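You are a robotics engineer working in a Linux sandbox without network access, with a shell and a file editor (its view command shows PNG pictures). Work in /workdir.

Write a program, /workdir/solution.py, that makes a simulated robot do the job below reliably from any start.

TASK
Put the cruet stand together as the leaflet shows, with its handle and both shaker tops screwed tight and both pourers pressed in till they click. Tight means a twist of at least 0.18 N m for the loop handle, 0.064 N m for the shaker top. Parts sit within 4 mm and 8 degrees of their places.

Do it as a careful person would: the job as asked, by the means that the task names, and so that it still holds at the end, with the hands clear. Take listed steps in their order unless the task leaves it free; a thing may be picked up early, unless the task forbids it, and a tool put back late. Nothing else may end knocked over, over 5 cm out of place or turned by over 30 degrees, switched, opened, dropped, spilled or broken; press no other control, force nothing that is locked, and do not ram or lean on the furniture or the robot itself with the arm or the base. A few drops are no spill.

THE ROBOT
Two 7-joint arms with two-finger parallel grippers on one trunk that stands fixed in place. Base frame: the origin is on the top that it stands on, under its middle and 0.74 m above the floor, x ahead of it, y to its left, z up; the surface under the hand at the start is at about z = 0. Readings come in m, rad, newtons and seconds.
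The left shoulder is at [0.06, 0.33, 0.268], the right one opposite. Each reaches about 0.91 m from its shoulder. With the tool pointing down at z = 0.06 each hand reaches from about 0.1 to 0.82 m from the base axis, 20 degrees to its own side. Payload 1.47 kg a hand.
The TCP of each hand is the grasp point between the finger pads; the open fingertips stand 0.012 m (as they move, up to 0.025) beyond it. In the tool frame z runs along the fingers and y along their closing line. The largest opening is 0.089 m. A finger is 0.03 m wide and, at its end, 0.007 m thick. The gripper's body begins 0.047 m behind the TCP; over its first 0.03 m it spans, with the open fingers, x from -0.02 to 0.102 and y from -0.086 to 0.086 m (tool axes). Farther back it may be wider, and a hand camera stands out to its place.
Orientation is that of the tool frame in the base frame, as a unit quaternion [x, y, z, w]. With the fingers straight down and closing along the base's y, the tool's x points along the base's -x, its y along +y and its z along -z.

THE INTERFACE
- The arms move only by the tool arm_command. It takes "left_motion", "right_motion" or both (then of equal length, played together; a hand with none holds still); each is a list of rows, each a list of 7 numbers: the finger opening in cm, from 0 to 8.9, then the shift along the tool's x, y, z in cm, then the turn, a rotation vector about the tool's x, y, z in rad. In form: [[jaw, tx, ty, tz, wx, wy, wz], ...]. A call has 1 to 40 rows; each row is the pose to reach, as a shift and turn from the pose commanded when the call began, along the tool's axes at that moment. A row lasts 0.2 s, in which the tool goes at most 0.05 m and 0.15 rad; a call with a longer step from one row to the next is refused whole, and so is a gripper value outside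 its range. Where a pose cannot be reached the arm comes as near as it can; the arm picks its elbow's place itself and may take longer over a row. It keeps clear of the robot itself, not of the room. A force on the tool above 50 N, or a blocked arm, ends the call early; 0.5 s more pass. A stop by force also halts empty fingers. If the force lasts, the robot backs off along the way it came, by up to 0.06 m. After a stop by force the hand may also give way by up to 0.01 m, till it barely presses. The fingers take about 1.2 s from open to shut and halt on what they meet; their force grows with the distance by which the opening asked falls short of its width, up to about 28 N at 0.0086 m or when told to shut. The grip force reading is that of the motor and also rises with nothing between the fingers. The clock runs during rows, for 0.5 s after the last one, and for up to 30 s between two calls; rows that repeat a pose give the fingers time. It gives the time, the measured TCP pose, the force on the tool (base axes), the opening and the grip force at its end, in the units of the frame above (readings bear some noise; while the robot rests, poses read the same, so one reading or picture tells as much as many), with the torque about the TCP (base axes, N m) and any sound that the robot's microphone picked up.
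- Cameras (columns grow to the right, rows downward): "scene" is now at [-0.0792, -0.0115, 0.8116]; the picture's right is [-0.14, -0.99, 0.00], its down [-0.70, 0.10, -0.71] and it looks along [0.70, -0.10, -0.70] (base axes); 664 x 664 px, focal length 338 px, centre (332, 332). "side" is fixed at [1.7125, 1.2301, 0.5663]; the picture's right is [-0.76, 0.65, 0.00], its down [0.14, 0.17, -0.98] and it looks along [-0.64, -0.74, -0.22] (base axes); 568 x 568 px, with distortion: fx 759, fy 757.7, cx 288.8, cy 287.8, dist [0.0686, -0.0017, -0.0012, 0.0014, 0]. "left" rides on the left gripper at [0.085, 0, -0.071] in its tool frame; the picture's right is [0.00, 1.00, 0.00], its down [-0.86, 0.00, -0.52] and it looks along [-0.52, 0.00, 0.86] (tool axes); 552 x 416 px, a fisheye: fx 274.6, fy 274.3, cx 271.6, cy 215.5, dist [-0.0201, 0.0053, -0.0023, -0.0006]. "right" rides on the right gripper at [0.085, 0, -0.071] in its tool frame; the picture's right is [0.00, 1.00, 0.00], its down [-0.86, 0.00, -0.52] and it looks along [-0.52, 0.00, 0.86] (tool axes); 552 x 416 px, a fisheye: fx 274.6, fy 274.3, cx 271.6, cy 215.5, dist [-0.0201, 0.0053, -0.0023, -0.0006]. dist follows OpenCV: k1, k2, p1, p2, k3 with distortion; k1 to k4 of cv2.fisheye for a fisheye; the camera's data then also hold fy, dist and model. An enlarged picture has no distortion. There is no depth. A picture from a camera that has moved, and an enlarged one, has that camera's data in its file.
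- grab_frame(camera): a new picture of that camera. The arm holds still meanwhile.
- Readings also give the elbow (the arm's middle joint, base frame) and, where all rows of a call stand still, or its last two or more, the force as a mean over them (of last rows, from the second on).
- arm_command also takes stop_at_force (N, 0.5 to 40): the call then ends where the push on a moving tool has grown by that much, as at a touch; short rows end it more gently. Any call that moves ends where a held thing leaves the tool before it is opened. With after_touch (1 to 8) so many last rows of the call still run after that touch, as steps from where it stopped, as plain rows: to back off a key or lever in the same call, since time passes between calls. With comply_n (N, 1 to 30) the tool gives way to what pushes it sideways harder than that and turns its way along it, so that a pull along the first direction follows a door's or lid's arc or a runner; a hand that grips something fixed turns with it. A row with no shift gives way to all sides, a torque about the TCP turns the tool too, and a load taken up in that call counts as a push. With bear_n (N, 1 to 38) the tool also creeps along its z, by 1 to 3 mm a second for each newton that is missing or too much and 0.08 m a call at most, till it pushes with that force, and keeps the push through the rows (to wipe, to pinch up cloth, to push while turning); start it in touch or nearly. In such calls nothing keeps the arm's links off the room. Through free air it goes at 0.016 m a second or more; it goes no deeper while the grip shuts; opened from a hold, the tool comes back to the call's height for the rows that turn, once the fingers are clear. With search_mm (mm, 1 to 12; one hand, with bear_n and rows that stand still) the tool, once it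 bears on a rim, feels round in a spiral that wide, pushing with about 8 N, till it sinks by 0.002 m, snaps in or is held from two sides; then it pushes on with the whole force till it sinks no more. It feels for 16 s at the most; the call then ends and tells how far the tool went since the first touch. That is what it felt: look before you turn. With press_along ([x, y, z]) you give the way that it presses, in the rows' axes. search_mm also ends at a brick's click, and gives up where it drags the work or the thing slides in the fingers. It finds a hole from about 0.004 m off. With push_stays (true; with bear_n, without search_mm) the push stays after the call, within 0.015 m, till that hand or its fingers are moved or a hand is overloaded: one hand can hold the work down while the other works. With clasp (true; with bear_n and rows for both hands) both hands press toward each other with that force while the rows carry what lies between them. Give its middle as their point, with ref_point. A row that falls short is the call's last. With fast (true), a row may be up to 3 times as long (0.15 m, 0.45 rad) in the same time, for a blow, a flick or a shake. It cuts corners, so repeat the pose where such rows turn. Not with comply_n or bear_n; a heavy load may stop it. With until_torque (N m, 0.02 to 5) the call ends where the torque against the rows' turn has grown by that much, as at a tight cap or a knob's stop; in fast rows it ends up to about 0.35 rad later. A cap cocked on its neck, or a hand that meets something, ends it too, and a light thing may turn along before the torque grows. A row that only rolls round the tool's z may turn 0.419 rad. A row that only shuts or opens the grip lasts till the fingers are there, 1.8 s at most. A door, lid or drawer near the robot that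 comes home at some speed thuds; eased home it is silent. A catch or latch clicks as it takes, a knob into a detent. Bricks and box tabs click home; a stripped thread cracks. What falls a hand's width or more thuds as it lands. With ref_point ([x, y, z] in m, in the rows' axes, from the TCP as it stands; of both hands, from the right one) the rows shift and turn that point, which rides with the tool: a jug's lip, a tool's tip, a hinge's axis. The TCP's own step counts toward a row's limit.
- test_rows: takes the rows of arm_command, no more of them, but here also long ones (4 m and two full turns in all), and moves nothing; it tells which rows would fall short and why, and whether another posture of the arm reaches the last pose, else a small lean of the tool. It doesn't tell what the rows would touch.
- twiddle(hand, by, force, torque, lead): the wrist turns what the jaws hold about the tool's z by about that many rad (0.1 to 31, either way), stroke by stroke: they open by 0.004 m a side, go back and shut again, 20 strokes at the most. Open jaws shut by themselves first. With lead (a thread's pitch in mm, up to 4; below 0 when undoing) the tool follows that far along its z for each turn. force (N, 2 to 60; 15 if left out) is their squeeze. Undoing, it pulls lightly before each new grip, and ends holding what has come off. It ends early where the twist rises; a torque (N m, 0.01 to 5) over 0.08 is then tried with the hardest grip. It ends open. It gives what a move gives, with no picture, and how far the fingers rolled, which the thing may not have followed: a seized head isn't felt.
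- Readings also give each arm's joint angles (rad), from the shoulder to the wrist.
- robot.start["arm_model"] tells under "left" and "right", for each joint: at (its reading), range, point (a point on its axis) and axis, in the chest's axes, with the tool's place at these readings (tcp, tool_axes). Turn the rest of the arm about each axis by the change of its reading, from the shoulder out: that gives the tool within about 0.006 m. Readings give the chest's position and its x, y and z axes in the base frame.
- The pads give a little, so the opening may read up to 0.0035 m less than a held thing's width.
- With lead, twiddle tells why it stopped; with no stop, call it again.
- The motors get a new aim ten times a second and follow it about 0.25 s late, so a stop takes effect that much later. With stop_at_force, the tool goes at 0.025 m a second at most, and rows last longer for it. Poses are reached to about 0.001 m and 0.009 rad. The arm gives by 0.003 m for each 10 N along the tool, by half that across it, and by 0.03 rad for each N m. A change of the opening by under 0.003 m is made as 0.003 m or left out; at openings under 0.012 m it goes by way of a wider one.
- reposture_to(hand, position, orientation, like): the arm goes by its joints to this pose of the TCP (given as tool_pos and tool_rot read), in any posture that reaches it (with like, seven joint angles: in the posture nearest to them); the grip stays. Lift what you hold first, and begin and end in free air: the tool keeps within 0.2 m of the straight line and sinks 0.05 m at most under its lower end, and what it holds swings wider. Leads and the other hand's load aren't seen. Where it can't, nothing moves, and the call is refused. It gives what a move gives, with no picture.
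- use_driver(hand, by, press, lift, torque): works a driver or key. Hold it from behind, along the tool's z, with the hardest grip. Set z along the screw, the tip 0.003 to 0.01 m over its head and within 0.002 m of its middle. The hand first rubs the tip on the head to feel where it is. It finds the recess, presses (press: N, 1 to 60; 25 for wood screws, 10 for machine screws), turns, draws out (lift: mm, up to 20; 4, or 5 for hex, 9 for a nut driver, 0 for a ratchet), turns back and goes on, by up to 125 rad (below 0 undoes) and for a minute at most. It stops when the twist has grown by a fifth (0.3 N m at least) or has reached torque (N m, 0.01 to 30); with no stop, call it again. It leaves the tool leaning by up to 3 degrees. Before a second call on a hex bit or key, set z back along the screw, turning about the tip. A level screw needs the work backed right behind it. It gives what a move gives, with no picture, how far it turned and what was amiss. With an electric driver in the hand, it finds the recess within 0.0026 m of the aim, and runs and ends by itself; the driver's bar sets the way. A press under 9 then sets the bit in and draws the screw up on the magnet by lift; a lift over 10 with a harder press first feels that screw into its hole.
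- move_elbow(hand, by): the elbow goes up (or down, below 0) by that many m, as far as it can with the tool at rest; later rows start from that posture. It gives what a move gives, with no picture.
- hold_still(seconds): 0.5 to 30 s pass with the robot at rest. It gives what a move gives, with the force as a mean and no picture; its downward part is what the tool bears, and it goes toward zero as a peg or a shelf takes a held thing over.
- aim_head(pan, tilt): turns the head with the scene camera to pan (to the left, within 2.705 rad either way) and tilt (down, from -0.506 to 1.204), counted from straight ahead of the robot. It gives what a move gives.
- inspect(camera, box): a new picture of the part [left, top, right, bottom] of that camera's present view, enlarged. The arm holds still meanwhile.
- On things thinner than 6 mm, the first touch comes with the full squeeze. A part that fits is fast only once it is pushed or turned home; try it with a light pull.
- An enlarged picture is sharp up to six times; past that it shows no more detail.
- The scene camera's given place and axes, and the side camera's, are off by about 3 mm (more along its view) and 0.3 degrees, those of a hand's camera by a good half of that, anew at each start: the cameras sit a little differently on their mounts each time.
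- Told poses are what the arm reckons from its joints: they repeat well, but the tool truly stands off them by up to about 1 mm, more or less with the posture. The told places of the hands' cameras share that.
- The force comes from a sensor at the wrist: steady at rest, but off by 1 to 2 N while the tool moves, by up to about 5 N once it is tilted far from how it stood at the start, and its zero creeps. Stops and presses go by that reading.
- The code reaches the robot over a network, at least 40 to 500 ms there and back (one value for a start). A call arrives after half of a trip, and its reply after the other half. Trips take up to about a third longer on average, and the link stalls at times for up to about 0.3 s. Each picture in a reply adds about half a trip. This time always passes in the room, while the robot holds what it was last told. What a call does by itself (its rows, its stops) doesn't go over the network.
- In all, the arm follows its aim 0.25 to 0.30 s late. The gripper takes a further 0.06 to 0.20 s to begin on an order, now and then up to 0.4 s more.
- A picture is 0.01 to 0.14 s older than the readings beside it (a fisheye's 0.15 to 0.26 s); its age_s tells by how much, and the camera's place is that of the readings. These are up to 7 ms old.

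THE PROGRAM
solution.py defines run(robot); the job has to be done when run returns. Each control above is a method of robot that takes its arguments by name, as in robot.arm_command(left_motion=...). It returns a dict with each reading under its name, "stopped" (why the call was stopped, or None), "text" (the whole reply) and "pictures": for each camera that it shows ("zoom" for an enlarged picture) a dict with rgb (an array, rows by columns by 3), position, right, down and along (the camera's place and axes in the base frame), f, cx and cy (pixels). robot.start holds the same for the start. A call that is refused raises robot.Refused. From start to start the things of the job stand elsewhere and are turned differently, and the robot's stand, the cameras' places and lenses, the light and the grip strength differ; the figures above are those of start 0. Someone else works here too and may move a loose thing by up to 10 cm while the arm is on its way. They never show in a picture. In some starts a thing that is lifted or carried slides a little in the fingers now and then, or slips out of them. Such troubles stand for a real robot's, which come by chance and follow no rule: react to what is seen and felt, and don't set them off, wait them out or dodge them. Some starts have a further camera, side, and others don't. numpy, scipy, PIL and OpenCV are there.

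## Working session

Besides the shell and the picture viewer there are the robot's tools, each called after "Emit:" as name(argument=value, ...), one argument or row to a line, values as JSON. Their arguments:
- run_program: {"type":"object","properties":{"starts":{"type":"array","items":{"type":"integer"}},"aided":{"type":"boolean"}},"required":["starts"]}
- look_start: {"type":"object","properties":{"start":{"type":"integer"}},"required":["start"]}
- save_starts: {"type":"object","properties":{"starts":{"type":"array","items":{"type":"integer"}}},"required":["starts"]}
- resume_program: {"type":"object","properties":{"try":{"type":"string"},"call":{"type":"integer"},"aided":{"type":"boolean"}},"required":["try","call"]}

Start 0 reads:
time: 0.0
left_tool_pos: [0.43, 0.1727, 0.2675]
left_tool_rot: [0.0, 1.0, 0.0, 0.001]
left_ft_force: [0.0, 0.0, 0.0]
left_ft_torque: [0.0, 0.0, 0.0]
left_gripper_width: 0.0889
left_gripper_force: 0.1
left_joint angles: [1.382, -0.405, -0.85, 2.178, -0.316, 1.253, -2.466]
left_elbow: [0.083, 0.419, 0.551]
right_tool_pos: [0.3601, -0.1545, 0.3338]
right_tool_rot: [0.001, 1.0, 0.0, 0.0]
right_ft_force: [0.0, 0.0, 0.0]
right_ft_torque: [0.0, 0.0, 0.0]
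right_gripper_width: 0.0889
right_gripper_force: 0.0
right_joint angles: [1.087, -0.499, -0.428, 2.159, -0.201, 1.445, -2.409]
right_elbow: [0.033, -0.4271, 0.548]
chest position: [-0.0, -0.0001, 0.2679]
chest axes: [[1.0, -0.0004, 0.0], [0.0004, 1.0, 0.0], [0.0, 0.0, 1.0]]
head pan, tilt: [-0.141, 0.778]
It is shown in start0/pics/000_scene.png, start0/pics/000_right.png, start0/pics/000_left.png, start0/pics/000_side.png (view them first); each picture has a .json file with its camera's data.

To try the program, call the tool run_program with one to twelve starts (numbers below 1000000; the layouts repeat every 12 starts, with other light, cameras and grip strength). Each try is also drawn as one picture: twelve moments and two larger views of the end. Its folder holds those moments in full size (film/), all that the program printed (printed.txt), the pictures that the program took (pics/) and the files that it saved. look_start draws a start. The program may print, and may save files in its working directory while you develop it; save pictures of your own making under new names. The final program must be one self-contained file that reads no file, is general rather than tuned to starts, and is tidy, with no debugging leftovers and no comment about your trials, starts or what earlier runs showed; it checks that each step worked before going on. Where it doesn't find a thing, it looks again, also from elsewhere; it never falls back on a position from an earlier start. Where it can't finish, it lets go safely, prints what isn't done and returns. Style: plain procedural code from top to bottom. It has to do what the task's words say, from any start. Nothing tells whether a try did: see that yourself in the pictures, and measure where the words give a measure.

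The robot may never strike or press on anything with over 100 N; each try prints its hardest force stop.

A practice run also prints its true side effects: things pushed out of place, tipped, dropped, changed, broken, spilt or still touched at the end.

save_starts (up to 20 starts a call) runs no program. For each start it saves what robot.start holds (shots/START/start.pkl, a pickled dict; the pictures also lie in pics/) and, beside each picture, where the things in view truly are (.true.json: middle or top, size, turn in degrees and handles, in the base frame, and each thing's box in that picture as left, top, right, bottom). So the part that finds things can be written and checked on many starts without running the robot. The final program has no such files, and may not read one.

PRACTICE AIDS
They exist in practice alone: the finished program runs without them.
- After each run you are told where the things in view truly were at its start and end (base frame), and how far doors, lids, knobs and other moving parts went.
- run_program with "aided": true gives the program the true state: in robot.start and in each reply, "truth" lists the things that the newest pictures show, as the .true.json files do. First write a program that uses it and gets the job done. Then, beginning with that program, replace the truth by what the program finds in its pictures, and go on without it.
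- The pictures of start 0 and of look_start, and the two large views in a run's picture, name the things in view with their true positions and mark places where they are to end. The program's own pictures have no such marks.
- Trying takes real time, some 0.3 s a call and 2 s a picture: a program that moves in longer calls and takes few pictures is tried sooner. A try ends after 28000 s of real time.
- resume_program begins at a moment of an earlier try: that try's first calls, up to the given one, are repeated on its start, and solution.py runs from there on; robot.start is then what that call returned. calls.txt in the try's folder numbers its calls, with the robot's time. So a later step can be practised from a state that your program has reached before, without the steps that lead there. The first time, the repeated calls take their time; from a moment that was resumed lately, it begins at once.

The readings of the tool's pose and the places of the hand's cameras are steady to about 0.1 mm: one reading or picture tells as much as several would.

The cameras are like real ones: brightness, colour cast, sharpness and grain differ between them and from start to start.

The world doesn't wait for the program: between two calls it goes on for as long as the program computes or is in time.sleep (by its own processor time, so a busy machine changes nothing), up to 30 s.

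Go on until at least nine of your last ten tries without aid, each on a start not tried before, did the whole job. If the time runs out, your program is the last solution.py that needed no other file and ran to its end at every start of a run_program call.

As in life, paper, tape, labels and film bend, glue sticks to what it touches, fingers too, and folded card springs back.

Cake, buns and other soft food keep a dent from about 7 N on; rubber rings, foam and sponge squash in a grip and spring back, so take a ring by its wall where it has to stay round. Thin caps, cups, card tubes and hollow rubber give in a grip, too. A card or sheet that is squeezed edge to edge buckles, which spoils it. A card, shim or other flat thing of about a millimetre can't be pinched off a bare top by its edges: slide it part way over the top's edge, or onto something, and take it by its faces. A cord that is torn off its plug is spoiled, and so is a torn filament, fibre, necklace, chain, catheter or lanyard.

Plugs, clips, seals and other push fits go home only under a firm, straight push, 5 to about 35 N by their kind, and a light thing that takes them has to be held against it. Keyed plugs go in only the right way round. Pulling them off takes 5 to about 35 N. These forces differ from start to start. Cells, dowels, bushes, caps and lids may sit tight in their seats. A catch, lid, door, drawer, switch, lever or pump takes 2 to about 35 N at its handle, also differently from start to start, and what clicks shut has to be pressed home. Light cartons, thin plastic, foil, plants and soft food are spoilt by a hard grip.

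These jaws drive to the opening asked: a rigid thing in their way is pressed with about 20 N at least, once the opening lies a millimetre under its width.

```bash
cd /workdir; ls -laR . | head -100; cat start0/pics/*.json | head -200; python3 -c "import cv2, scipy, numpy; print(cv2.__version__, scipy.__version__, numpy.__version__)"; nproc; free -g
```

```text
.:
total 16
drwxr-xr-x  4 agent agent 4096 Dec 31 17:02 .
drwxr-xr-x 22 root  root  4096 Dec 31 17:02 ..
drwxr-xr-x  2 agent agent 4096 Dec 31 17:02 pics
drwxr-xr-x  3 agent agent 4096 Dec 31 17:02 start0

./pics:
total 8
drwxr-xr-x 2 agent agent 4096 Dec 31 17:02 .
drwxr-xr-x 4 agent agent 4096 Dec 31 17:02 ..

./start0:
total 12
drwxr-xr-x 3 agent agent 4096 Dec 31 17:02 .
drwxr-xr-x 4 agent agent 4096 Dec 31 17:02 ..
drwxr-xr-x 2 agent agent 4096 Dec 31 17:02 pics

./start0/pics:
total 1940
drwxr-xr-x 2 agent agent   4096 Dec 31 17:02 .
drwxr-xr-x 3 agent agent   4096 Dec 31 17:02 ..
-rw-r--r-- 1 agent agent    273 Jan  1  1970 000_left.json
-rw-r--r-- 1 agent agent 359235 Jan  1  1970 000_left.png
-rw-r--r-- 1 agent agent    273 Jan  1  1970 000_right.json
-rw-r--r-- 1 agent agent 350040 Jan  1  1970 000_right.png
-rw-r--r-- 1 agent agent    198 Jan  1  1970 000_scene.json
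-rw-r--r-- 1 agent agent 690906 Jan  1  1970 000_scene.png
-rw-r--r-- 1 agent agent    276 Jan  1  1970 000_side.json
-rw-r--r-- 1 agent agent 554212 Jan  1  1970 000_side.png
{"position": [0.3437, 0.1731, 0.3383], "right": [-0.0007, 1.0, -0.0014], "down": [0.8554, 0.0013, 0.518], "along": [0.518, -0.0009, -0.8554], "f": 274.6, "cx": 271.6, "cy": 215.5, "fy": 274.3, "dist": [-0.0201, 0.0053, -0.0023, -0.0006], "model": "fisheye", "age_s": 0.207}{"position": [0.2756, -0.1539, 0.4046], "right": [0.0004, 1.0, -0.001], "down": [0.8558, 0.0002, 0.5172], "along": [0.5172, -0.001, -0.8558], "f": 274.6, "cx": 271.6, "cy": 215.5, "fy": 274.3, "dist": [-0.0201, 0.0053, -0.0023, -0.0006], "model": "fisheye", "age_s": 0.182}{"position": [-0.0792, -0.0115, 0.8116], "right": [-0.1413, -0.99, 0.0], "down": [-0.6951, 0.0992, -0.712], "along": [0.7049, -0.1006, -0.7022], "f": 338.0, "cx": 332.0, "cy": 332.0, "age_s": 0.038}{"position": [1.7125, 1.2301, 0.5663], "right": [-0.758, 0.6523, 0.0], "down": [0.1428, 0.1659, -0.9758], "along": [-0.6365, -0.7396, -0.2189], "f": 759.0, "cx": 288.8, "cy": 287.8, "fy": 757.7, "dist": [0.0686, -0.0017, -0.0012, 0.0014, 0], "model": "radial", "age_s": 0.124}4.12.0 1.16.1 2.3.5
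2
               total        used        free      shared  buff/cache   available
Mem:               3           0           3           0           0           3
Swap:              0           0           0
```

View /workdir/start0/pics/000_scene.png

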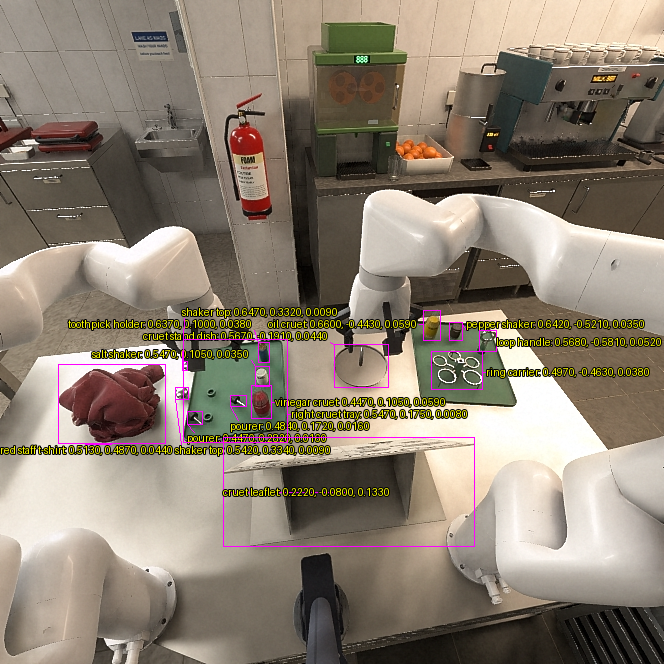

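View /workdir/start0/pics/000_right.png

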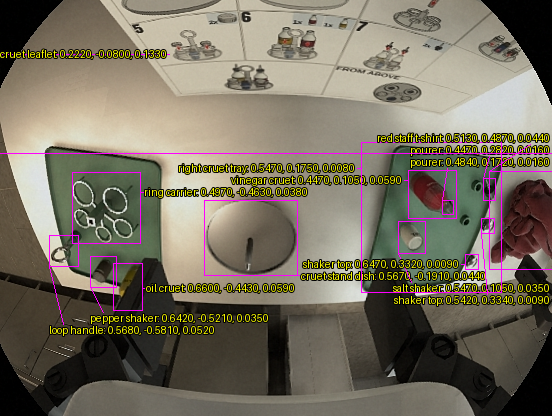

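View /workdir/start0/pics/000_left.png

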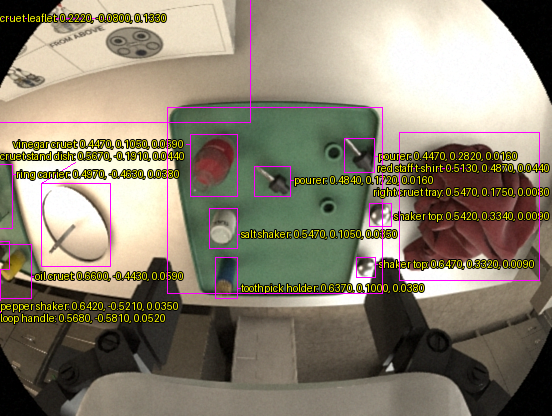

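View /workdir/start0/pics/000_side.png

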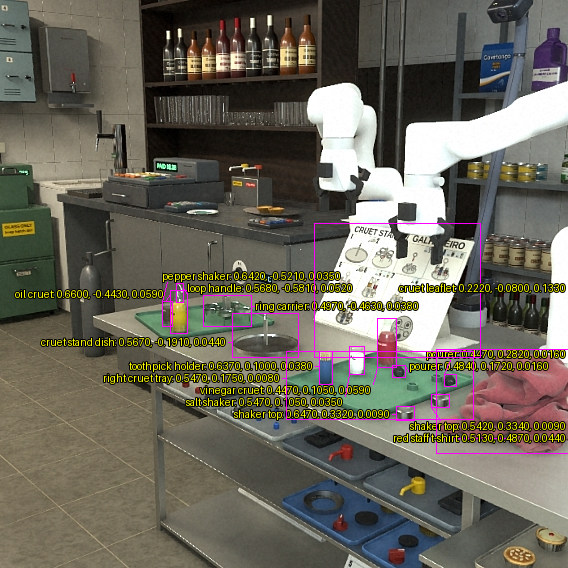

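Emit:
save_starts(
  starts=[0,1,2,3,4,5,6,7,8,9,10,11],
)

```text
shots/0: start.pkl, pics/000_scene.true.json, pics/000_right.true.json, pics/000_left.true.json, pics/000_side.true.json
shots/1: start.pkl, pics/000_scene.true.json, pics/000_right.true.json, pics/000_left.true.json, pics/000_side.true.json
shots/2: start.pkl, pics/000_scene.true.json, pics/000_right.true.json, pics/000_left.true.json, pics/000_side.true.json
shots/3: start.pkl, pics/000_scene.true.json, pics/000_right.true.json, pics/000_left.true.json, pics/000_side.true.json
shots/4: start.pkl, pics/000_scene.true.json, pics/000_right.true.json, pics/000_left.true.json, pics/000_side.true.json
shots/5: start.pkl, pics/000_scene.true.json, pics/000_right.true.json, pics/000_left.true.json, pics/000_side.true.json
shots/6: start.pkl, pics/000_scene.true.json, pics/000_right.true.json, pics/000_left.true.json, pics/000_side.true.json
shots/7: start.pkl, pics/000_scene.true.json, pics/000_right.true.json, pics/000_left.true.json, pics/000_side.true.json
shots/8: start.pkl, pics/000_scene.true.json, pics/000_right.true.json, pics/000_left.true.json, pics/000_side.true.json
shots/9: start.pkl, pics/000_scene.true.json, pics/000_right.true.json, pics/000_left.true.json, pics/000_side.true.json
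shots/10: start.pkl, pics/000_scene.true.json, pics/000_right.true.json, pics/000_left.true.json, pics/000_side.true.json
shots/11: start.pkl, pics/000_scene.true.json, pics/000_right.true.json, pics/000_left.true.json, pics/000_side.true.json
```

```bash
cd /workdir; ls shots/0 shots/0/pics; cat shots/0/pics/000_scene.true.json; python3 -c "
import pickle
d=pickle.load(open('shots/0/start.pkl','rb'))
for k,v in d.items():
    if k=='pictures':
        for c,p in v.items(): print(c,{a:(b.shape if hasattr(b,'shape') and a=='rgb' else b) for a,b in p.items()})
    else: print(k,':',v)
"
```

```text
shots/0:
pics
start.pkl

shots/0/pics:
000_left.json
000_left.png
000_left.true.json
000_right.json
000_right.png
000_right.true.json
000_scene.json
000_scene.png
000_scene.true.json
000_side.json
000_side.png
000_side.true.json
{"time_s": 0.0, "things": [{"name": "cruet stand dish", "centre": [0.567, -0.191, 0.044], "size": [0.163, 0.163, 0.088], "yaw": -154.0, "tilt": 0, "foot_top_z": [0.0, 0.088], "box": [334, 344, 388, 387]}, {"name": "ring carrier", "centre": [0.497, -0.463, 0.038], "size": [0.133, 0.124, 0.068], "yaw": 78.0, "tilt": 0, "foot_top_z": [0.004, 0.072], "box": [431, 351, 482, 389]}, {"name": "oil cruet", "centre": [0.66, -0.443, 0.059], "size": [0.042, 0.042, 0.11], "yaw": 78.0, "tilt": 0, "foot_top_z": [0.004, 0.114], "box": [423, 310, 440, 340]}, {"name": "vinegar cruet", "centre": [0.447, 0.105, 0.059], "size": [0.042, 0.042, 0.11], "yaw": 90.0, "tilt": 0, "foot_top_z": [0.004, 0.114], "box": [251, 385, 271, 418]}, {"name": "salt shaker", "centre": [0.547, 0.105, 0.035], "size": [0.032, 0.032, 0.061], "yaw": 90.0, "tilt": 0, "foot_top_z": [0.004, 0.065], "box": [255, 366, 269, 387]}, {"name": "pepper shaker", "centre": [0.642, -0.521, 0.035], "size": [0.032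, 0.032, 0.061], "yaw": 78.0, "tilt": 0, "foot_top_z": [0.004, 0.065], "box": [449, 322, 462, 340]}, {"name": "toothpick holder", "centre": [0.637, 0.1, 0.038], "size": [0.028, 0.028, 0.068], "yaw": 90.0, "tilt": 0, "foot_top_z": [0.004, 0.072], "box": [258, 342, 269, 362]}, {"name": "loop handle", "centre": [0.568, -0.581, 0.052], "size": [0.049, 0.016, 0.096], "yaw": 78.0, "tilt": 0, "foot_top_z": [0.004, 0.1], "box": [479, 330, 496, 351]}, {"name": "pourer", "centre": [0.484, 0.172, 0.016], "size": [0.024, 0.024, 0.054], "yaw": -130.0, "tilt": 90, "foot_top_z": [0.004, 0.028], "box": [230, 395, 246, 406]}, {"name": "pourer", "centre": [0.447, 0.282, 0.016], "size": [0.024, 0.024, 0.054], "yaw": -134.0, "tilt": 90, "foot_top_z": [0.004, 0.028], "box": [187, 411, 202, 424]}, {"name": "shaker top", "centre": [0.542, 0.334, 0.009], "size": [0.032, 0.032, 0.018], "yaw": -163.0, "tilt": 0, "foot_top_z": [0.0, 0.018], "box": [175, 387, 188, 399]}, {"name": "shaker top", "centre": [0.647, 0.332, 0.009], "size": [0.032, 0.032, 0.018], "yaw": 12.0, "tilt": 0, "foot_top_z": [0.0, 0.018], "box": [182, 361, 187, 370]}, {"name": "right cruet tray", "centre": [0.547, 0.175, 0.008], "size": [0.265, 0.325, 0.016], "yaw": 90.0, "tilt": 0, "foot_top_z": [0.0, 0.016], "box": [183, 339, 287, 442]}, {"name": "cruet leaflet", "centre": [0.222, -0.08, 0.133], "size": [0.42, 0.193, 0.265], "yaw": 88.0, "tilt": 0, "foot_top_z": [0.0, 0.265], "box": [223, 437, 474, 546]}, {"name": "red staff t-shirt", "centre": [0.513, 0.487, 0.044], "corners": [[0.442, 0.396, 0.003], [0.66, 0.422, 0.007], [0.614, 0.571, 0.002], [0.437, 0.55, 0.061]], "top_z": 0.144, "own_corners": [[0.521, 0.392, 0.005], [0.494, 0.497, 0.002], [0.642, 0.406, 0.012], [0.453, 0.417, 0.001]], "lies_open": 0.12, "neck": [0.545, 0.597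, 0.005], "box": [58, 364, 165, 443]}]}stopped : None
text : time: 0.0
left_tool_pos: [0.43, 0.1727, 0.2675]
left_tool_rot: [0.0, 1.0, 0.0, 0.001]
left_ft_force: [0.0, 0.0, 0.0]
left_ft_torque: [0.0, 0.0, 0.0]
left_gripper_width: 0.0889
left_gripper_force: 0.1
left_joint angles: [1.382, -0.405, -0.85, 2.178, -0.316, 1.253, -2.466]
left_elbow: [0.083, 0.419, 0.551]
right_tool_pos: [0.3601, -0.1545, 0.3338]
right_tool_rot: [0.001, 1.0, 0.0, 0.0]
right_ft_force: [0.0, 0.0, 0.0]
right_ft_torque: [0.0, 0.0, 0.0]
right_gripper_width: 0.0889
right_gripper_force: 0.0
right_joint angles: [1.087, -0.499, -0.428, 2.159, -0.201, 1.445, -2.409]
right_elbow: [0.033, -0.4271, 0.548]
chest position: [-0.0, -0.0001, 0.2679]
chest axes: [[1.0, -0.0004, 0.0], [0.0004, 1.0, 0.0], [0.0, 0.0, 1.0]]
head pan, tilt: [-0.141, 0.778]
time : 0.0
left_tool_pos : [0.43, 0.1727, 0.2675]
left_tool_rot : [0.0, 1.0, 0.0, 0.001]
left_ft_force : [0.0, 0.0, 0.0]
left_ft_torque : [0.0, 0.0, 0.0]
left_gripper_width : 0.0889
left_gripper_force : 0.1
left_joint angles : [1.382, -0.405, -0.85, 2.178, -0.316, 1.253, -2.466]
left_elbow : [0.083, 0.419, 0.551]
right_tool_pos : [0.3601, -0.1545, 0.3338]
right_tool_rot : [0.001, 1.0, 0.0, 0.0]
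right_ft_force : [0.0, 0.0, 0.0]
right_ft_torque : [0.0, 0.0, 0.0]
right_gripper_width : 0.0889
right_gripper_force : 0.0
right_joint angles : [1.087, -0.499, -0.428, 2.159, -0.201, 1.445, -2.409]
right_elbow : [0.033, -0.4271, 0.548]
chest position : [-0.0, -0.0001, 0.2679]
chest axes : [[1.0, -0.0004, 0.0], [0.0004, 1.0, 0.0], [0.0, 0.0, 1.0]]
head pan, tilt : [-0.141, 0.778]
scene {'position': array([-0.0792, -0.0115,  0.8116]), 'right': array([-0.1413, -0.99  ,  0.    ]), 'down': array([-0.6951,  0.0992, -0.712 ]), 'along': array([ 0.7049, -0.1006, -0.7022]), 'f': 338.0, 'cx': 332.0, 'cy': 332.0, 'age_s': 0.038, 'rgb': (664, 664, 3)}
right {'position': array([ 0.2756, -0.1539,  0.4046]), 'right': array([ 4.e-04,  1.e+00, -1.e-03]), 'down': array([8.558e-01, 2.000e-04, 5.172e-01]), 'along': array([ 0.5172, -0.001 , -0.8558]), 'f': 274.6, 'cx': 271.6, 'cy': 215.5, 'fy': 274.3, 'dist': array([-0.0201,  0.0053, -0.0023, -0.0006]), 'model': 'fisheye', 'age_s': 0.182, 'rgb': (416, 552, 3)}
left {'position': array([0.3437, 0.1731, 0.3383]), 'right': array([-7.0e-04,  1.0e+00, -1.4e-03]), 'down': array([0.8554, 0.0013, 0.518 ]), 'along': array([ 0.518 , -0.0009, -0.8554]), 'f': 274.6, 'cx': 271.6, 'cy': 215.5, 'fy': 274.3, 'dist': array([-0.0201,  0.0053, -0.0023, -0.0006]), 'model': 'fisheye', 'age_s': 0.207, 'rgb': (416, 552, 3)}
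side {'position': array([1.7125, 1.2301, 0.5663]), 'right': array([-0.758 ,  0.6523,  0.    ]), 'down': array([ 0.1428,  0.1659, -0.9758]), 'along': array([-0.6365, -0.7396, -0.2189]), 'f': 759.0, 'cx': 288.8, 'cy': 287.8, 'fy': 757.7, 'dist': array([ 0.0686, -0.0017, -0.0012,  0.0014,  0.    ]), 'model': 'radial', 'age_s': 0.124, 'rgb': (568, 568, 3)}
arm_model : {'left': {'at': [1.38178, -0.40404, -0.85032, 2.178, -0.3166, 1.25262, -2.46632], 'range': [[-3.05433, 3.05433], [-2.02458, 2.05949], [-3.05433, 3.05433], [-0.05236, 3.15905], [-3.05433, 3.05433], [-1.65806, 3.10669], [-3.05433, 3.05433]], 'point': [[0.06, 0.33, 0.0], [0.06, 0.33, 0.0], [0.0384, 0.4432, 0.2694], [0.0831, 0.4193, 0.2831], [0.3702, 0.2204, 0.2463], [0.3702, 0.2204, 0.2463], [0.4296, 0.1729, 0.1494]], 'axis': [[0.0, 0.0, -1.0], [0.9822, 0.1878, 0.0], [0.0739, -0.3862, -0.9195], [0.5181, 0.8026, -0.2955], [-0.7419, 0.5937, 0.3117], [0.6249, 0.7807, 0.0004], [-0.0013, 0.0005, 1.0]], 'slides': [False, False, False, False, False, False, False], 'tcp': [0.4298, 0.1728, -0.0004], 'tool_axes': [[-1.0, -0.0003, -0.0013], [-0.0003, 1.0, -0.0005], [0.0013, -0.0005, -1.0]]}, 'right': {'at': [1.08664, -0.49934, -0.42691, 2.15967, -0.20124, 1.44531, -2.40855], 'range': [[-3.05433, 3.05433], [-2.02458, 2.05949], [-3.05433, 3.05433], [-0.05236, 3.15905], [-3.05433, 3.05433], [-1.65806, 3.10669], [-3.05433, 3.05433]], 'point': [[0.06, -0.33, 0.0], [0.06, -0.33, 0.0], [-0.0053, -0.4542, 0.2573], [0.0335, -0.4272, 0.2801], [0.3036, -0.2052, 0.3126], [0.3036, -0.2052, 0.3126], [0.3601, -0.1544, 0.2156]], 'axis': [[0.0, 0.0, 1.0], [-0.885, 0.4655, 0.0], [-0.2229, -0.4238, 0.8779], [-0.6364, 0.7454, 0.1982], [0.7379, 0.6632, -0.1251], [-0.6685, 0.7437, 0.0], [0.0, 0.0, -1.0]], 'slides': [False, False, False, False, False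, False, False], 'tcp': [0.3601, -0.1544, 0.0658], 'tool_axes': [[-1.0, 0.0008, 0.0], [0.0008, 1.0, 0.0], [0.0, 0.0, -1.0]]}}
```

```bash
cd /workdir; python3 -c "
import json,glob,pickle
for s in range(12):
    seen={}
    for f in glob.glob(f'shots/{s}/pics/*.true.json'):
        for t in json.load(open(f))['things']:
            seen[(t['name'],tuple(t.get('centre',[])))]=t
    d=pickle.load(open(f'shots/{s}/start.pkl','rb'))
    print('==',s,list(d['pictures']),d['left_tool_pos'],d['right_tool_pos'],d['head pan, tilt'],d['chest position'])
    for k in sorted(seen):
        t=seen[k]; print('   ',t['name'],t.get('centre'),t.get('size'),t.get('yaw'),t.get('tilt'),t.get('foot_top_z'))
"
python3 -c "
from PIL import Image
for k in range(3):
    im=Image.new('RGB',(1328,1328))
    for i in range(4):
        im.paste(Image.open(f'shots/{k*4+i}/pics/000_scene.png'),((i%2)*664,(i//2)*664))
    im.save(f'/tmp/sc{k}.png')
"
```

```text
== 0 ['scene', 'right', 'left', 'side'] [0.43, 0.1727, 0.2675] [0.3601, -0.1545, 0.3338] [-0.141, 0.778] [-0.0, -0.0001, 0.2679]
    cruet leaflet [0.222, -0.08, 0.133] [0.42, 0.193, 0.265] 88.0 0 [0.0, 0.265]
    cruet stand dish [0.567, -0.191, 0.044] [0.163, 0.163, 0.088] -154.0 0 [0.0, 0.088]
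    loop handle [0.568, -0.581, 0.052] [0.049, 0.016, 0.096] 78.0 0 [0.004, 0.1]
    oil cruet [0.66, -0.443, 0.059] [0.042, 0.042, 0.11] 78.0 0 [0.004, 0.114]
    pepper shaker [0.642, -0.521, 0.035] [0.032, 0.032, 0.061] 78.0 0 [0.004, 0.065]
    pourer [0.447, 0.282, 0.016] [0.024, 0.024, 0.054] -134.0 90 [0.004, 0.028]
    pourer [0.484, 0.172, 0.016] [0.024, 0.024, 0.054] -130.0 90 [0.004, 0.028]
    red staff t-shirt [0.513, 0.487, 0.044] None None None None
    right cruet tray [0.547, 0.175, 0.008] [0.265, 0.325, 0.016] 90.0 0 [0.0, 0.016]
    ring carrier [0.497, -0.463, 0.038] [0.133, 0.124, 0.068] 78.0 0 [0.004, 0.072]
    salt shaker [0.547, 0.105, 0.035] [0.032, 0.032, 0.061] 90.0 0 [0.004, 0.065]
    shaker top [0.542, 0.334, 0.009] [0.032, 0.032, 0.018] -163.0 0 [0.0, 0.018]
    shaker top [0.647, 0.332, 0.009] [0.032, 0.032, 0.018] 12.0 0 [0.0, 0.018]
    toothpick holder [0.637, 0.1, 0.038] [0.028, 0.028, 0.068] 90.0 0 [0.004, 0.072]
    vinegar cruet [0.447, 0.105, 0.059] [0.042, 0.042, 0.11] 90.0 0 [0.004, 0.114]
== 1 ['scene', 'right', 'left', 'side'] [0.3174, 0.3363, 0.375] [0.3899, 0.0355, 0.3133] [0.169, 0.948] [-0.0, 0.0001, 0.2679]
    cruet leaflet [0.169, 0.005, 0.133] [0.42, 0.193, 0.265] 89.0 0 [0.0, 0.265]
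    cruet stand dish [0.516, 0.138, 0.044] [0.163, 0.163, 0.088] 177.0 0 [0.0, 0.088]
    left cruet tray [0.482, -0.181, 0.01] [0.265, 0.325, 0.02] 99.0 0 [0.0, 0.02]
    loop handle [0.533, -0.254, 0.052] [0.049, 0.016, 0.096] 99.0 0 [0.004, 0.1]
    oil cruet [0.569, -0.092, 0.059] [0.042, 0.042, 0.11] 99.0 0 [0.004, 0.114]
    pepper shaker [0.581, -0.171, 0.035] [0.032, 0.032, 0.061] 99.0 0 [0.004, 0.065]
    pourer [0.417, 0.42, 0.016] [0.024, 0.024, 0.054] 71.0 90 [0.004, 0.028]
    pourer [0.606, 0.579, 0.012] [0.024, 0.024, 0.054] 175.0 90 [0.0, 0.024]
    right cruet tray [0.511, 0.419, 0.008] [0.265, 0.325, 0.016] 90.0 0 [0.0, 0.016]
    ring carrier [0.425, -0.17, 0.038] [0.133, 0.124, 0.068] 99.0 0 [0.004, 0.072]
    salt shaker [0.511, 0.349, 0.035] [0.032, 0.032, 0.061] 90.0 0 [0.004, 0.065]
    shaker top [0.495, 0.446, 0.013] [0.032, 0.032, 0.018] 137.0 0 [0.004, 0.022]
    shaker top [0.565, 0.394, 0.013] [0.032, 0.032, 0.018] 75.0 0 [0.004, 0.022]
    toothpick holder [0.601, 0.344, 0.038] [0.028, 0.028, 0.068] 90.0 0 [0.004, 0.072]
    vinegar cruet [0.411, 0.348, 0.059] [0.042, 0.042, 0.11] 90.0 0 [0.004, 0.114]
== 2 ['scene', 'right', 'left', 'side'] [0.4252, 0.1823, 0.2655] [0.3637, -0.1452, 0.3249] [-0.162, 0.876] [-0.0, 0.0001, 0.2681]
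    cruet leaflet [0.223, -0.061, 0.133] [0.42, 0.193, 0.265] 90.0 0 [0.0, 0.265]
    cruet stand dish [0.638, -0.126, 0.044] [0.163, 0.163, 0.088] -172.0 0 [0.0, 0.088]
    loop handle [0.554, -0.552, 0.052] [0.049, 0.016, 0.096] 86.0 0 [0.004, 0.1]
    oil cruet [0.624, -0.401, 0.059] [0.042, 0.042, 0.11] 86.0 0 [0.004, 0.114]
    pepper shaker [0.619, -0.481, 0.035] [0.032, 0.032, 0.061] 86.0 0 [0.004, 0.065]
    pourer [0.594, 0.294, 0.017] [0.024, 0.024, 0.054] -76.0 87 [0.003, 0.03]
    pourer [0.598, 0.222, 0.016] [0.024, 0.024, 0.054] -60.0 90 [0.004, 0.028]
    red staff t-shirt [0.513, 0.487, 0.044] None None None None
    right cruet tray [0.547, 0.175, 0.008] [0.265, 0.325, 0.016] 90.0 0 [0.0, 0.016]
    ring carrier [0.466, -0.446, 0.038] [0.133, 0.124, 0.068] 86.0 0 [0.004, 0.072]
    salt shaker [0.547, 0.105, 0.035] [0.032, 0.032, 0.061] 90.0 0 [0.004, 0.065]
    shaker top [0.491, 0.182, 0.013] [0.032, 0.032, 0.018] -74.0 0 [0.004, 0.022]
    shaker top [0.505, 0.341, 0.009] [0.032, 0.032, 0.018] 60.0 0 [0.0, 0.018]
    toothpick holder [0.637, 0.1, 0.038] [0.028, 0.028, 0.068] 90.0 0 [0.004, 0.072]
    vinegar cruet [0.447, 0.105, 0.059] [0.042, 0.042, 0.11] 90.0 0 [0.004, 0.114]
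== 3 ['scene', 'right', 'left', 'side'] [0.3625, 0.1484, 0.3347] [0.4221, -0.1891, 0.3153] [-0.134, 0.942] [-0.0002, 0.0001, 0.2681]
    cruet leaflet [0.227, -0.126, 0.133] [0.42, 0.193, 0.265] 88.0 0 [0.0, 0.265]
    cruet stand dish [0.522, -0.132, 0.044] [0.163, 0.163, 0.088] 4.0 0 [0.0, 0.088]
    loop handle [0.543, -0.599, 0.052] [0.049, 0.016, 0.096] 91.0 0 [0.004, 0.1]
    oil cruet [0.601, -0.443, 0.059] [0.042, 0.042, 0.11] 91.0 0 [0.004, 0.114]
    pepper shaker [0.602, -0.523, 0.035] [0.032, 0.032, 0.061] 91.0 0 [0.004, 0.065]
    pourer [0.451, 0.175, 0.016] [0.024, 0.024, 0.054] 150.0 90 [0.004, 0.028]
    pourer [0.543, 0.19, 0.016] [0.024, 0.024, 0.054] -87.0 90 [0.004, 0.028]
    right cruet tray [0.547, 0.175, 0.008] [0.265, 0.325, 0.016] 90.0 0 [0.0, 0.016]
    ring carrier [0.448, -0.5, 0.038] [0.133, 0.124, 0.068] 91.0 0 [0.004, 0.072]
    salt shaker [0.547, 0.105, 0.035] [0.032, 0.032, 0.061] 90.0 0 [0.004, 0.065]
    shaker top [0.484, 0.338, 0.009] [0.032, 0.032, 0.018] -84.0 0 [0.0, 0.018]
    shaker top [0.599, 0.204, 0.013] [0.032, 0.032, 0.018] -80.0 0 [0.004, 0.022]
    toothpick holder [0.637, 0.1, 0.038] [0.028, 0.028, 0.068] 90.0 0 [0.004, 0.072]
    vinegar cruet [0.447, 0.105, 0.059] [0.042, 0.042, 0.11] 90.0 0 [0.004, 0.114]
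== 4 ['scene', 'right', 'left', 'side'] [0.3648, 0.1432, 0.3097] [0.3732, -0.118, 0.3046] [-0.117, 0.871] [-0.0, 0.0001, 0.268]
    cruet leaflet [0.219, -0.264, 0.133] [0.42, 0.193, 0.265] 91.0 0 [0.0, 0.265]
    cruet stand dish [0.627, -0.084, 0.044] [0.163, 0.163, 0.088] -78.0 0 [0.0, 0.088]
    loop handle [0.566, -0.511, 0.052] [0.049, 0.016, 0.096] 93.0 0 [0.004, 0.1]
    oil cruet [0.619, -0.353, 0.059] [0.042, 0.042, 0.11] 93.0 0 [0.004, 0.114]
    pepper shaker [0.623, -0.433, 0.035] [0.032, 0.032, 0.061] 93.0 0 [0.004, 0.065]
    pourer [0.485, 0.283, 0.016] [0.024, 0.024, 0.054] -39.0 90 [0.004, 0.028]
    pourer [0.657, 0.176, 0.016] [0.024, 0.024, 0.054] 58.0 90 [0.004, 0.028]
    right cruet tray [0.547, 0.175, 0.008] [0.265, 0.325, 0.016] 90.0 0 [0.0, 0.016]
    ring carrier [0.467, -0.416, 0.038] [0.133, 0.124, 0.068] 93.0 0 [0.004, 0.072]
    salt shaker [0.547, 0.105, 0.035] [0.032, 0.032, 0.061] 90.0 0 [0.004, 0.065]
    shaker top [0.556, 0.157, 0.013] [0.032, 0.032, 0.018] -49.0 0 [0.004, 0.022]
    shaker top [0.591, 0.345, 0.009] [0.032, 0.032, 0.018] -152.0 0 [0.0, 0.018]
    toothpick holder [0.637, 0.1, 0.038] [0.028, 0.028, 0.068] 90.0 0 [0.004, 0.072]
    vinegar cruet [0.447, 0.105, 0.059] [0.042, 0.042, 0.11] 90.0 0 [0.004, 0.114]
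== 5 ['scene', 'right', 'left', 'side'] [0.4025, 0.2288, 0.2697] [0.4422, -0.1364, 0.2733] [-0.204, 0.716] [0.0001, 0.0, 0.2681]
    cruet leaflet [0.223, -0.038, 0.133] [0.42, 0.193, 0.265] 86.0 0 [0.0, 0.265]
    cruet stand dish [0.586, -0.139, 0.044] [0.163, 0.163, 0.088] 12.0 0 [0.0, 0.088]
    left cruet tray [0.527, -0.474, 0.01] [0.265, 0.325, 0.02] 98.0 0 [0.0, 0.02]
    loop handle [0.577, -0.548, 0.052] [0.049, 0.016, 0.096] 98.0 0 [0.004, 0.1]
    oil cruet [0.616, -0.387, 0.059] [0.042, 0.042, 0.11] 98.0 0 [0.004, 0.114]
    pepper shaker [0.627, -0.466, 0.035] [0.032, 0.032, 0.061] 98.0 0 [0.004, 0.065]
    pourer [0.584, 0.257, 0.016] [0.024, 0.024, 0.054] -43.0 90 [0.004, 0.028]
    pourer [0.673, 0.288, 0.016] [0.024, 0.024, 0.054] -13.0 90 [0.004, 0.028]
    red staff t-shirt [0.513, 0.487, 0.044] None None None None
    right cruet tray [0.56, 0.176, 0.008] [0.265, 0.325, 0.016] 96.0 0 [0.0, 0.016]
    ring carrier [0.47, -0.462, 0.038] [0.133, 0.124, 0.068] 98.0 0 [0.004, 0.072]
    salt shaker [0.567, 0.106, 0.035] [0.032, 0.032, 0.061] 96.0 0 [0.004, 0.065]
    shaker top [0.468, 0.194, 0.013] [0.032, 0.032, 0.018] 83.0 0 [0.004, 0.022]
    shaker top [0.56, 0.185, 0.013] [0.032, 0.032, 0.018] 75.0 0 [0.004, 0.022]
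    toothpick holder [0.657, 0.111, 0.038] [0.028, 0.028, 0.068] 96.0 0 [0.004, 0.072]
    vinegar cruet [0.468, 0.095, 0.059] [0.042, 0.042, 0.11] 96.0 0 [0.004, 0.114]
== 6 ['scene', 'right', 'left', 'side'] [0.3605, 0.2904, 0.3681] [0.4616, -0.0275, 0.2943] [0.016, 0.871] [-0.0, -0.0, 0.2679]
    cruet leaflet [0.169, 0.002, 0.133] [0.42, 0.193, 0.265] 87.0 0 [0.0, 0.265]
    cruet stand dish [0.563, -0.036, 0.044] [0.163, 0.163, 0.088] 49.0 0 [0.0, 0.088]
    left cruet tray [0.487, -0.35, 0.01] [0.265, 0.325, 0.02] 81.0 0 [0.0, 0.02]
    loop handle [0.514, -0.436, 0.052] [0.049, 0.016, 0.096] 81.0 0 [0.004, 0.1]
    oil cruet [0.598, -0.292, 0.059] [0.042, 0.042, 0.11] 81.0 0 [0.004, 0.114]
    pepper shaker [0.585, -0.371, 0.035] [0.032, 0.032, 0.061] 81.0 0 [0.004, 0.065]
    pourer [0.391, 0.329, 0.016] [0.024, 0.024, 0.054] -118.0 90 [0.004, 0.028]
    pourer [0.445, 0.474, 0.015] [0.024, 0.024, 0.054] 97.0 77 [-0.005, 0.035]
    right cruet tray [0.491, 0.331, 0.008] [0.265, 0.325, 0.016] 89.0 0 [0.0, 0.016]
    ring carrier [0.437, -0.322, 0.038] [0.133, 0.124, 0.068] 81.0 0 [0.004, 0.072]
    salt shaker [0.489, 0.261, 0.035] [0.032, 0.032, 0.061] 89.0 0 [0.004, 0.065]
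    shaker top [0.481, 0.35, 0.013] [0.032, 0.032, 0.018] 137.0 0 [0.004, 0.022]
    shaker top [0.607, 0.337, 0.013] [0.032, 0.032, 0.018] -64.0 0 [0.004, 0.022]
    toothpick holder [0.579, 0.254, 0.038] [0.028, 0.028, 0.068] 89.0 0 [0.004, 0.072]
    vinegar cruet [0.389, 0.264, 0.059] [0.042, 0.042, 0.11] 89.0 0 [0.004, 0.114]
== 7 ['scene', 'right', 'left', 'side'] [0.5496, 0.3301, 0.3024] [0.3895, 0.038, 0.3026] [0.18, 1.026] [0.0002, 0.0001, 0.2681]
    cruet leaflet [0.176, -0.006, 0.133] [0.42, 0.193, 0.265] 93.0 0 [0.0, 0.265]
    cruet stand dish [0.516, 0.134, 0.044] [0.163, 0.163, 0.088] 83.0 0 [0.0, 0.088]
    left cruet tray [0.474, -0.201, 0.01] [0.265, 0.325, 0.02] 88.0 0 [0.0, 0.02]
    loop handle [0.511, -0.283, 0.052] [0.049, 0.016, 0.096] 88.0 0 [0.004, 0.1]
    oil cruet [0.577, -0.13, 0.059] [0.042, 0.042, 0.11] 88.0 0 [0.004, 0.114]
    pepper shaker [0.573, -0.21, 0.035] [0.032, 0.032, 0.061] 88.0 0 [0.004, 0.065]
    pourer [0.411, 0.452, 0.016] [0.024, 0.024, 0.054] -83.0 90 [0.004, 0.028]
    pourer [0.496, 0.588, 0.012] [0.024, 0.024, 0.054] 29.0 90 [0.0, 0.024]
    right cruet tray [0.497, 0.425, 0.008] [0.265, 0.325, 0.016] 90.0 0 [0.0, 0.016]
    ring carrier [0.42, -0.179, 0.038] [0.133, 0.124, 0.068] 88.0 0 [0.004, 0.072]
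    salt shaker [0.497, 0.355, 0.035] [0.032, 0.032, 0.061] 90.0 0 [0.004, 0.065]
    shaker top [0.472, 0.435, 0.013] [0.032, 0.032, 0.018] 14.0 0 [0.004, 0.022]
    shaker top [0.535, 0.417, 0.013] [0.032, 0.032, 0.018] -179.0 0 [0.004, 0.022]
    toothpick holder [0.587, 0.35, 0.038] [0.028, 0.028, 0.068] 90.0 0 [0.004, 0.072]
    vinegar cruet [0.397, 0.355, 0.059] [0.042, 0.042, 0.11] 90.0 0 [0.004, 0.114]
== 8 ['scene', 'right', 'left', 'side'] [0.4002, 0.2325, 0.2884] [0.3681, -0.1333, 0.3521] [-0.101, 0.744] [-0.0001, -0.0, 0.2679]
    cruet leaflet [0.223, -0.028, 0.133] [0.42, 0.193, 0.265] 100.0 0 [0.0, 0.265]
    cruet stand dish [0.613, -0.135, 0.044] [0.163, 0.163, 0.088] 176.0 0 [0.0, 0.088]
    loop handle [0.587, -0.508, 0.052] [0.049, 0.016, 0.096] 91.0 0 [0.004, 0.1]
    oil cruet [0.646, -0.353, 0.059] [0.042, 0.042, 0.11] 91.0 0 [0.004, 0.114]
    pepper shaker [0.647, -0.433, 0.035] [0.032, 0.032, 0.061] 91.0 0 [0.004, 0.065]
    pourer [0.481, 0.153, 0.016] [0.024, 0.024, 0.054] 159.0 90 [0.004, 0.028]
    pourer [0.629, 0.316, 0.015] [0.024, 0.024, 0.054] 66.0 76 [-0.005, 0.035]
    red staff t-shirt [0.513, 0.487, 0.044] None None None None
    right cruet tray [0.547, 0.175, 0.008] [0.265, 0.325, 0.016] 90.0 0 [0.0, 0.016]
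    ring carrier [0.492, -0.409, 0.038] [0.133, 0.124, 0.068] 91.0 0 [0.004, 0.072]
    salt shaker [0.547, 0.105, 0.035] [0.032, 0.032, 0.061] 90.0 0 [0.004, 0.065]
    shaker top [0.553, 0.342, 0.009] [0.032, 0.032, 0.018] 46.0 0 [0.0, 0.018]
    shaker top [0.584, 0.162, 0.013] [0.032, 0.032, 0.018] 5.0 0 [0.004, 0.022]
    toothpick holder [0.637, 0.1, 0.038] [0.028, 0.028, 0.068] 90.0 0 [0.004, 0.072]
    vinegar cruet [0.447, 0.105, 0.059] [0.042, 0.042, 0.11] 90.0 0 [0.004, 0.114]
== 9 ['scene', 'right', 'left', 'side'] [0.4143, 0.2068, 0.3038] [0.4272, -0.1779, 0.2761] [-0.113, 0.955] [0.0002, -0.0, 0.268]
    cruet leaflet [0.231, -0.037, 0.133] [0.42, 0.193, 0.265] 98.0 0 [0.0, 0.265]
    cruet stand dish [0.589, -0.125, 0.044] [0.163, 0.163, 0.088] -151.0 0 [0.0, 0.088]
    left cruet tray [0.529, -0.431, 0.01] [0.265, 0.325, 0.02] 87.0 0 [0.0, 0.02]
    loop handle [0.565, -0.513, 0.052] [0.049, 0.016, 0.096] 87.0 0 [0.004, 0.1]
    oil cruet [0.633, -0.362, 0.059] [0.042, 0.042, 0.11] 87.0 0 [0.004, 0.114]
    pepper shaker [0.629, -0.442, 0.035] [0.032, 0.032, 0.061] 87.0 0 [0.004, 0.065]
    pourer [0.449, 0.318, 0.014] [0.024, 0.024, 0.054] 109.0 82 [-0.004, 0.032]
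    pourer [0.527, 0.221, 0.016] [0.024, 0.024, 0.054] -136.0 90 [0.004, 0.028]
    red staff t-shirt [0.513, 0.487, 0.044] None None None None
    right cruet tray [0.563, 0.169, 0.008] [0.265, 0.325, 0.016] 90.0 0 [0.0, 0.016]
    ring carrier [0.476, -0.408, 0.038] [0.133, 0.124, 0.068] 87.0 0 [0.004, 0.072]
    salt shaker [0.563, 0.099, 0.035] [0.032, 0.032, 0.061] 90.0 0 [0.004, 0.065]
    shaker top [0.58, 0.18, 0.013] [0.032, 0.032, 0.018] 35.0 0 [0.004, 0.022]
    shaker top [0.624, 0.272, 0.013] [0.032, 0.032, 0.018] 17.0 0 [0.004, 0.022]
    toothpick holder [0.653, 0.093, 0.038] [0.028, 0.028, 0.068] 90.0 0 [0.004, 0.072]
    vinegar cruet [0.463, 0.099, 0.059] [0.042, 0.042, 0.11] 90.0 0 [0.004, 0.114]
== 10 ['scene', 'right', 'left', 'side'] [0.4092, 0.2162, 0.3543] [0.3596, -0.1537, 0.3711] [-0.164, 0.859] [-0.0, -0.0001, 0.268]
    cruet leaflet [0.232, -0.117, 0.133] [0.42, 0.193, 0.265] 92.0 0 [0.0, 0.265]
    cruet stand dish [0.637, -0.096, 0.044] [0.163, 0.163, 0.088] 179.0 0 [0.0, 0.088]
    loop handle [0.574, -0.566, 0.052] [0.049, 0.016, 0.096] 80.0 0 [0.004, 0.1]
    oil cruet [0.659, -0.424, 0.059] [0.042, 0.042, 0.11] 80.0 0 [0.004, 0.114]
    pepper shaker [0.646, -0.503, 0.035] [0.032, 0.032, 0.061] 80.0 0 [0.004, 0.065]
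    pourer [0.459, 0.224, 0.016] [0.024, 0.024, 0.054] -68.0 90 [0.004, 0.028]
    pourer [0.51, 0.162, 0.016] [0.024, 0.024, 0.054] 151.0 90 [0.004, 0.028]
    red staff t-shirt [0.513, 0.487, 0.044] None None None None
    right cruet tray [0.56, 0.174, 0.008] [0.265, 0.325, 0.016] 87.0 0 [0.0, 0.016]
    ring carrier [0.498, -0.452, 0.038] [0.133, 0.124, 0.068] 80.0 0 [0.004, 0.072]
    salt shaker [0.556, 0.104, 0.035] [0.032, 0.032, 0.061] 87.0 0 [0.004, 0.065]
    shaker top [0.583, 0.154, 0.013] [0.032, 0.032, 0.018] 40.0 0 [0.004, 0.022]
    shaker top [0.664, 0.19, 0.013] [0.032, 0.032, 0.018] 177.0 0 [0.004, 0.022]
    toothpick holder [0.646, 0.095, 0.038] [0.028, 0.028, 0.068] 87.0 0 [0.004, 0.072]
    vinegar cruet [0.456, 0.109, 0.059] [0.042, 0.042, 0.11] 87.0 0 [0.004, 0.114]
== 11 ['scene', 'right', 'left', 'side'] [0.3335, 0.3201, 0.3652] [0.3187, -0.0342, 0.3649] [0.023, 0.885] [0.0001, -0.0, 0.2681]
    cruet leaflet [0.164, 0.015, 0.133] [0.42, 0.193, 0.265] 88.0 0 [0.0, 0.265]
    cruet stand dish [0.524, -0.066, 0.044] [0.163, 0.163, 0.088] 64.0 0 [0.0, 0.088]
    loop handle [0.528, -0.42, 0.052] [0.049, 0.016, 0.096] 92.0 0 [0.004, 0.1]
    oil cruet [0.583, -0.263, 0.059] [0.042, 0.042, 0.11] 92.0 0 [0.004, 0.114]
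    pepper shaker [0.586, -0.343, 0.035] [0.032, 0.032, 0.061] 92.0 0 [0.004, 0.065]
    pourer [0.441, 0.425, 0.016] [0.024, 0.024, 0.054] -75.0 90 [0.004, 0.028]
    pourer [0.514, 0.468, 0.014] [0.024, 0.024, 0.054] 93.0 81 [-0.004, 0.032]
    right cruet tray [0.497, 0.325, 0.008] [0.265, 0.325, 0.016] 90.0 0 [0.0, 0.016]
    ring carrier [0.431, -0.323, 0.038] [0.133, 0.124, 0.068] 92.0 0 [0.004, 0.072]
    salt shaker [0.497, 0.255, 0.035] [0.032, 0.032, 0.061] 90.0 0 [0.004, 0.065]
    shaker top [0.401, 0.365, 0.013] [0.032, 0.032, 0.018] -43.0 0 [0.004, 0.022]
    shaker top [0.478, 0.334, 0.013] [0.032, 0.032, 0.018] 153.0 0 [0.004, 0.022]
    toothpick holder [0.587, 0.25, 0.038] [0.028, 0.028, 0.068] 90.0 0 [0.004, 0.072]
    vinegar cruet [0.397, 0.255, 0.059] [0.042, 0.042, 0.11] 90.0 0 [0.004, 0.114]
```

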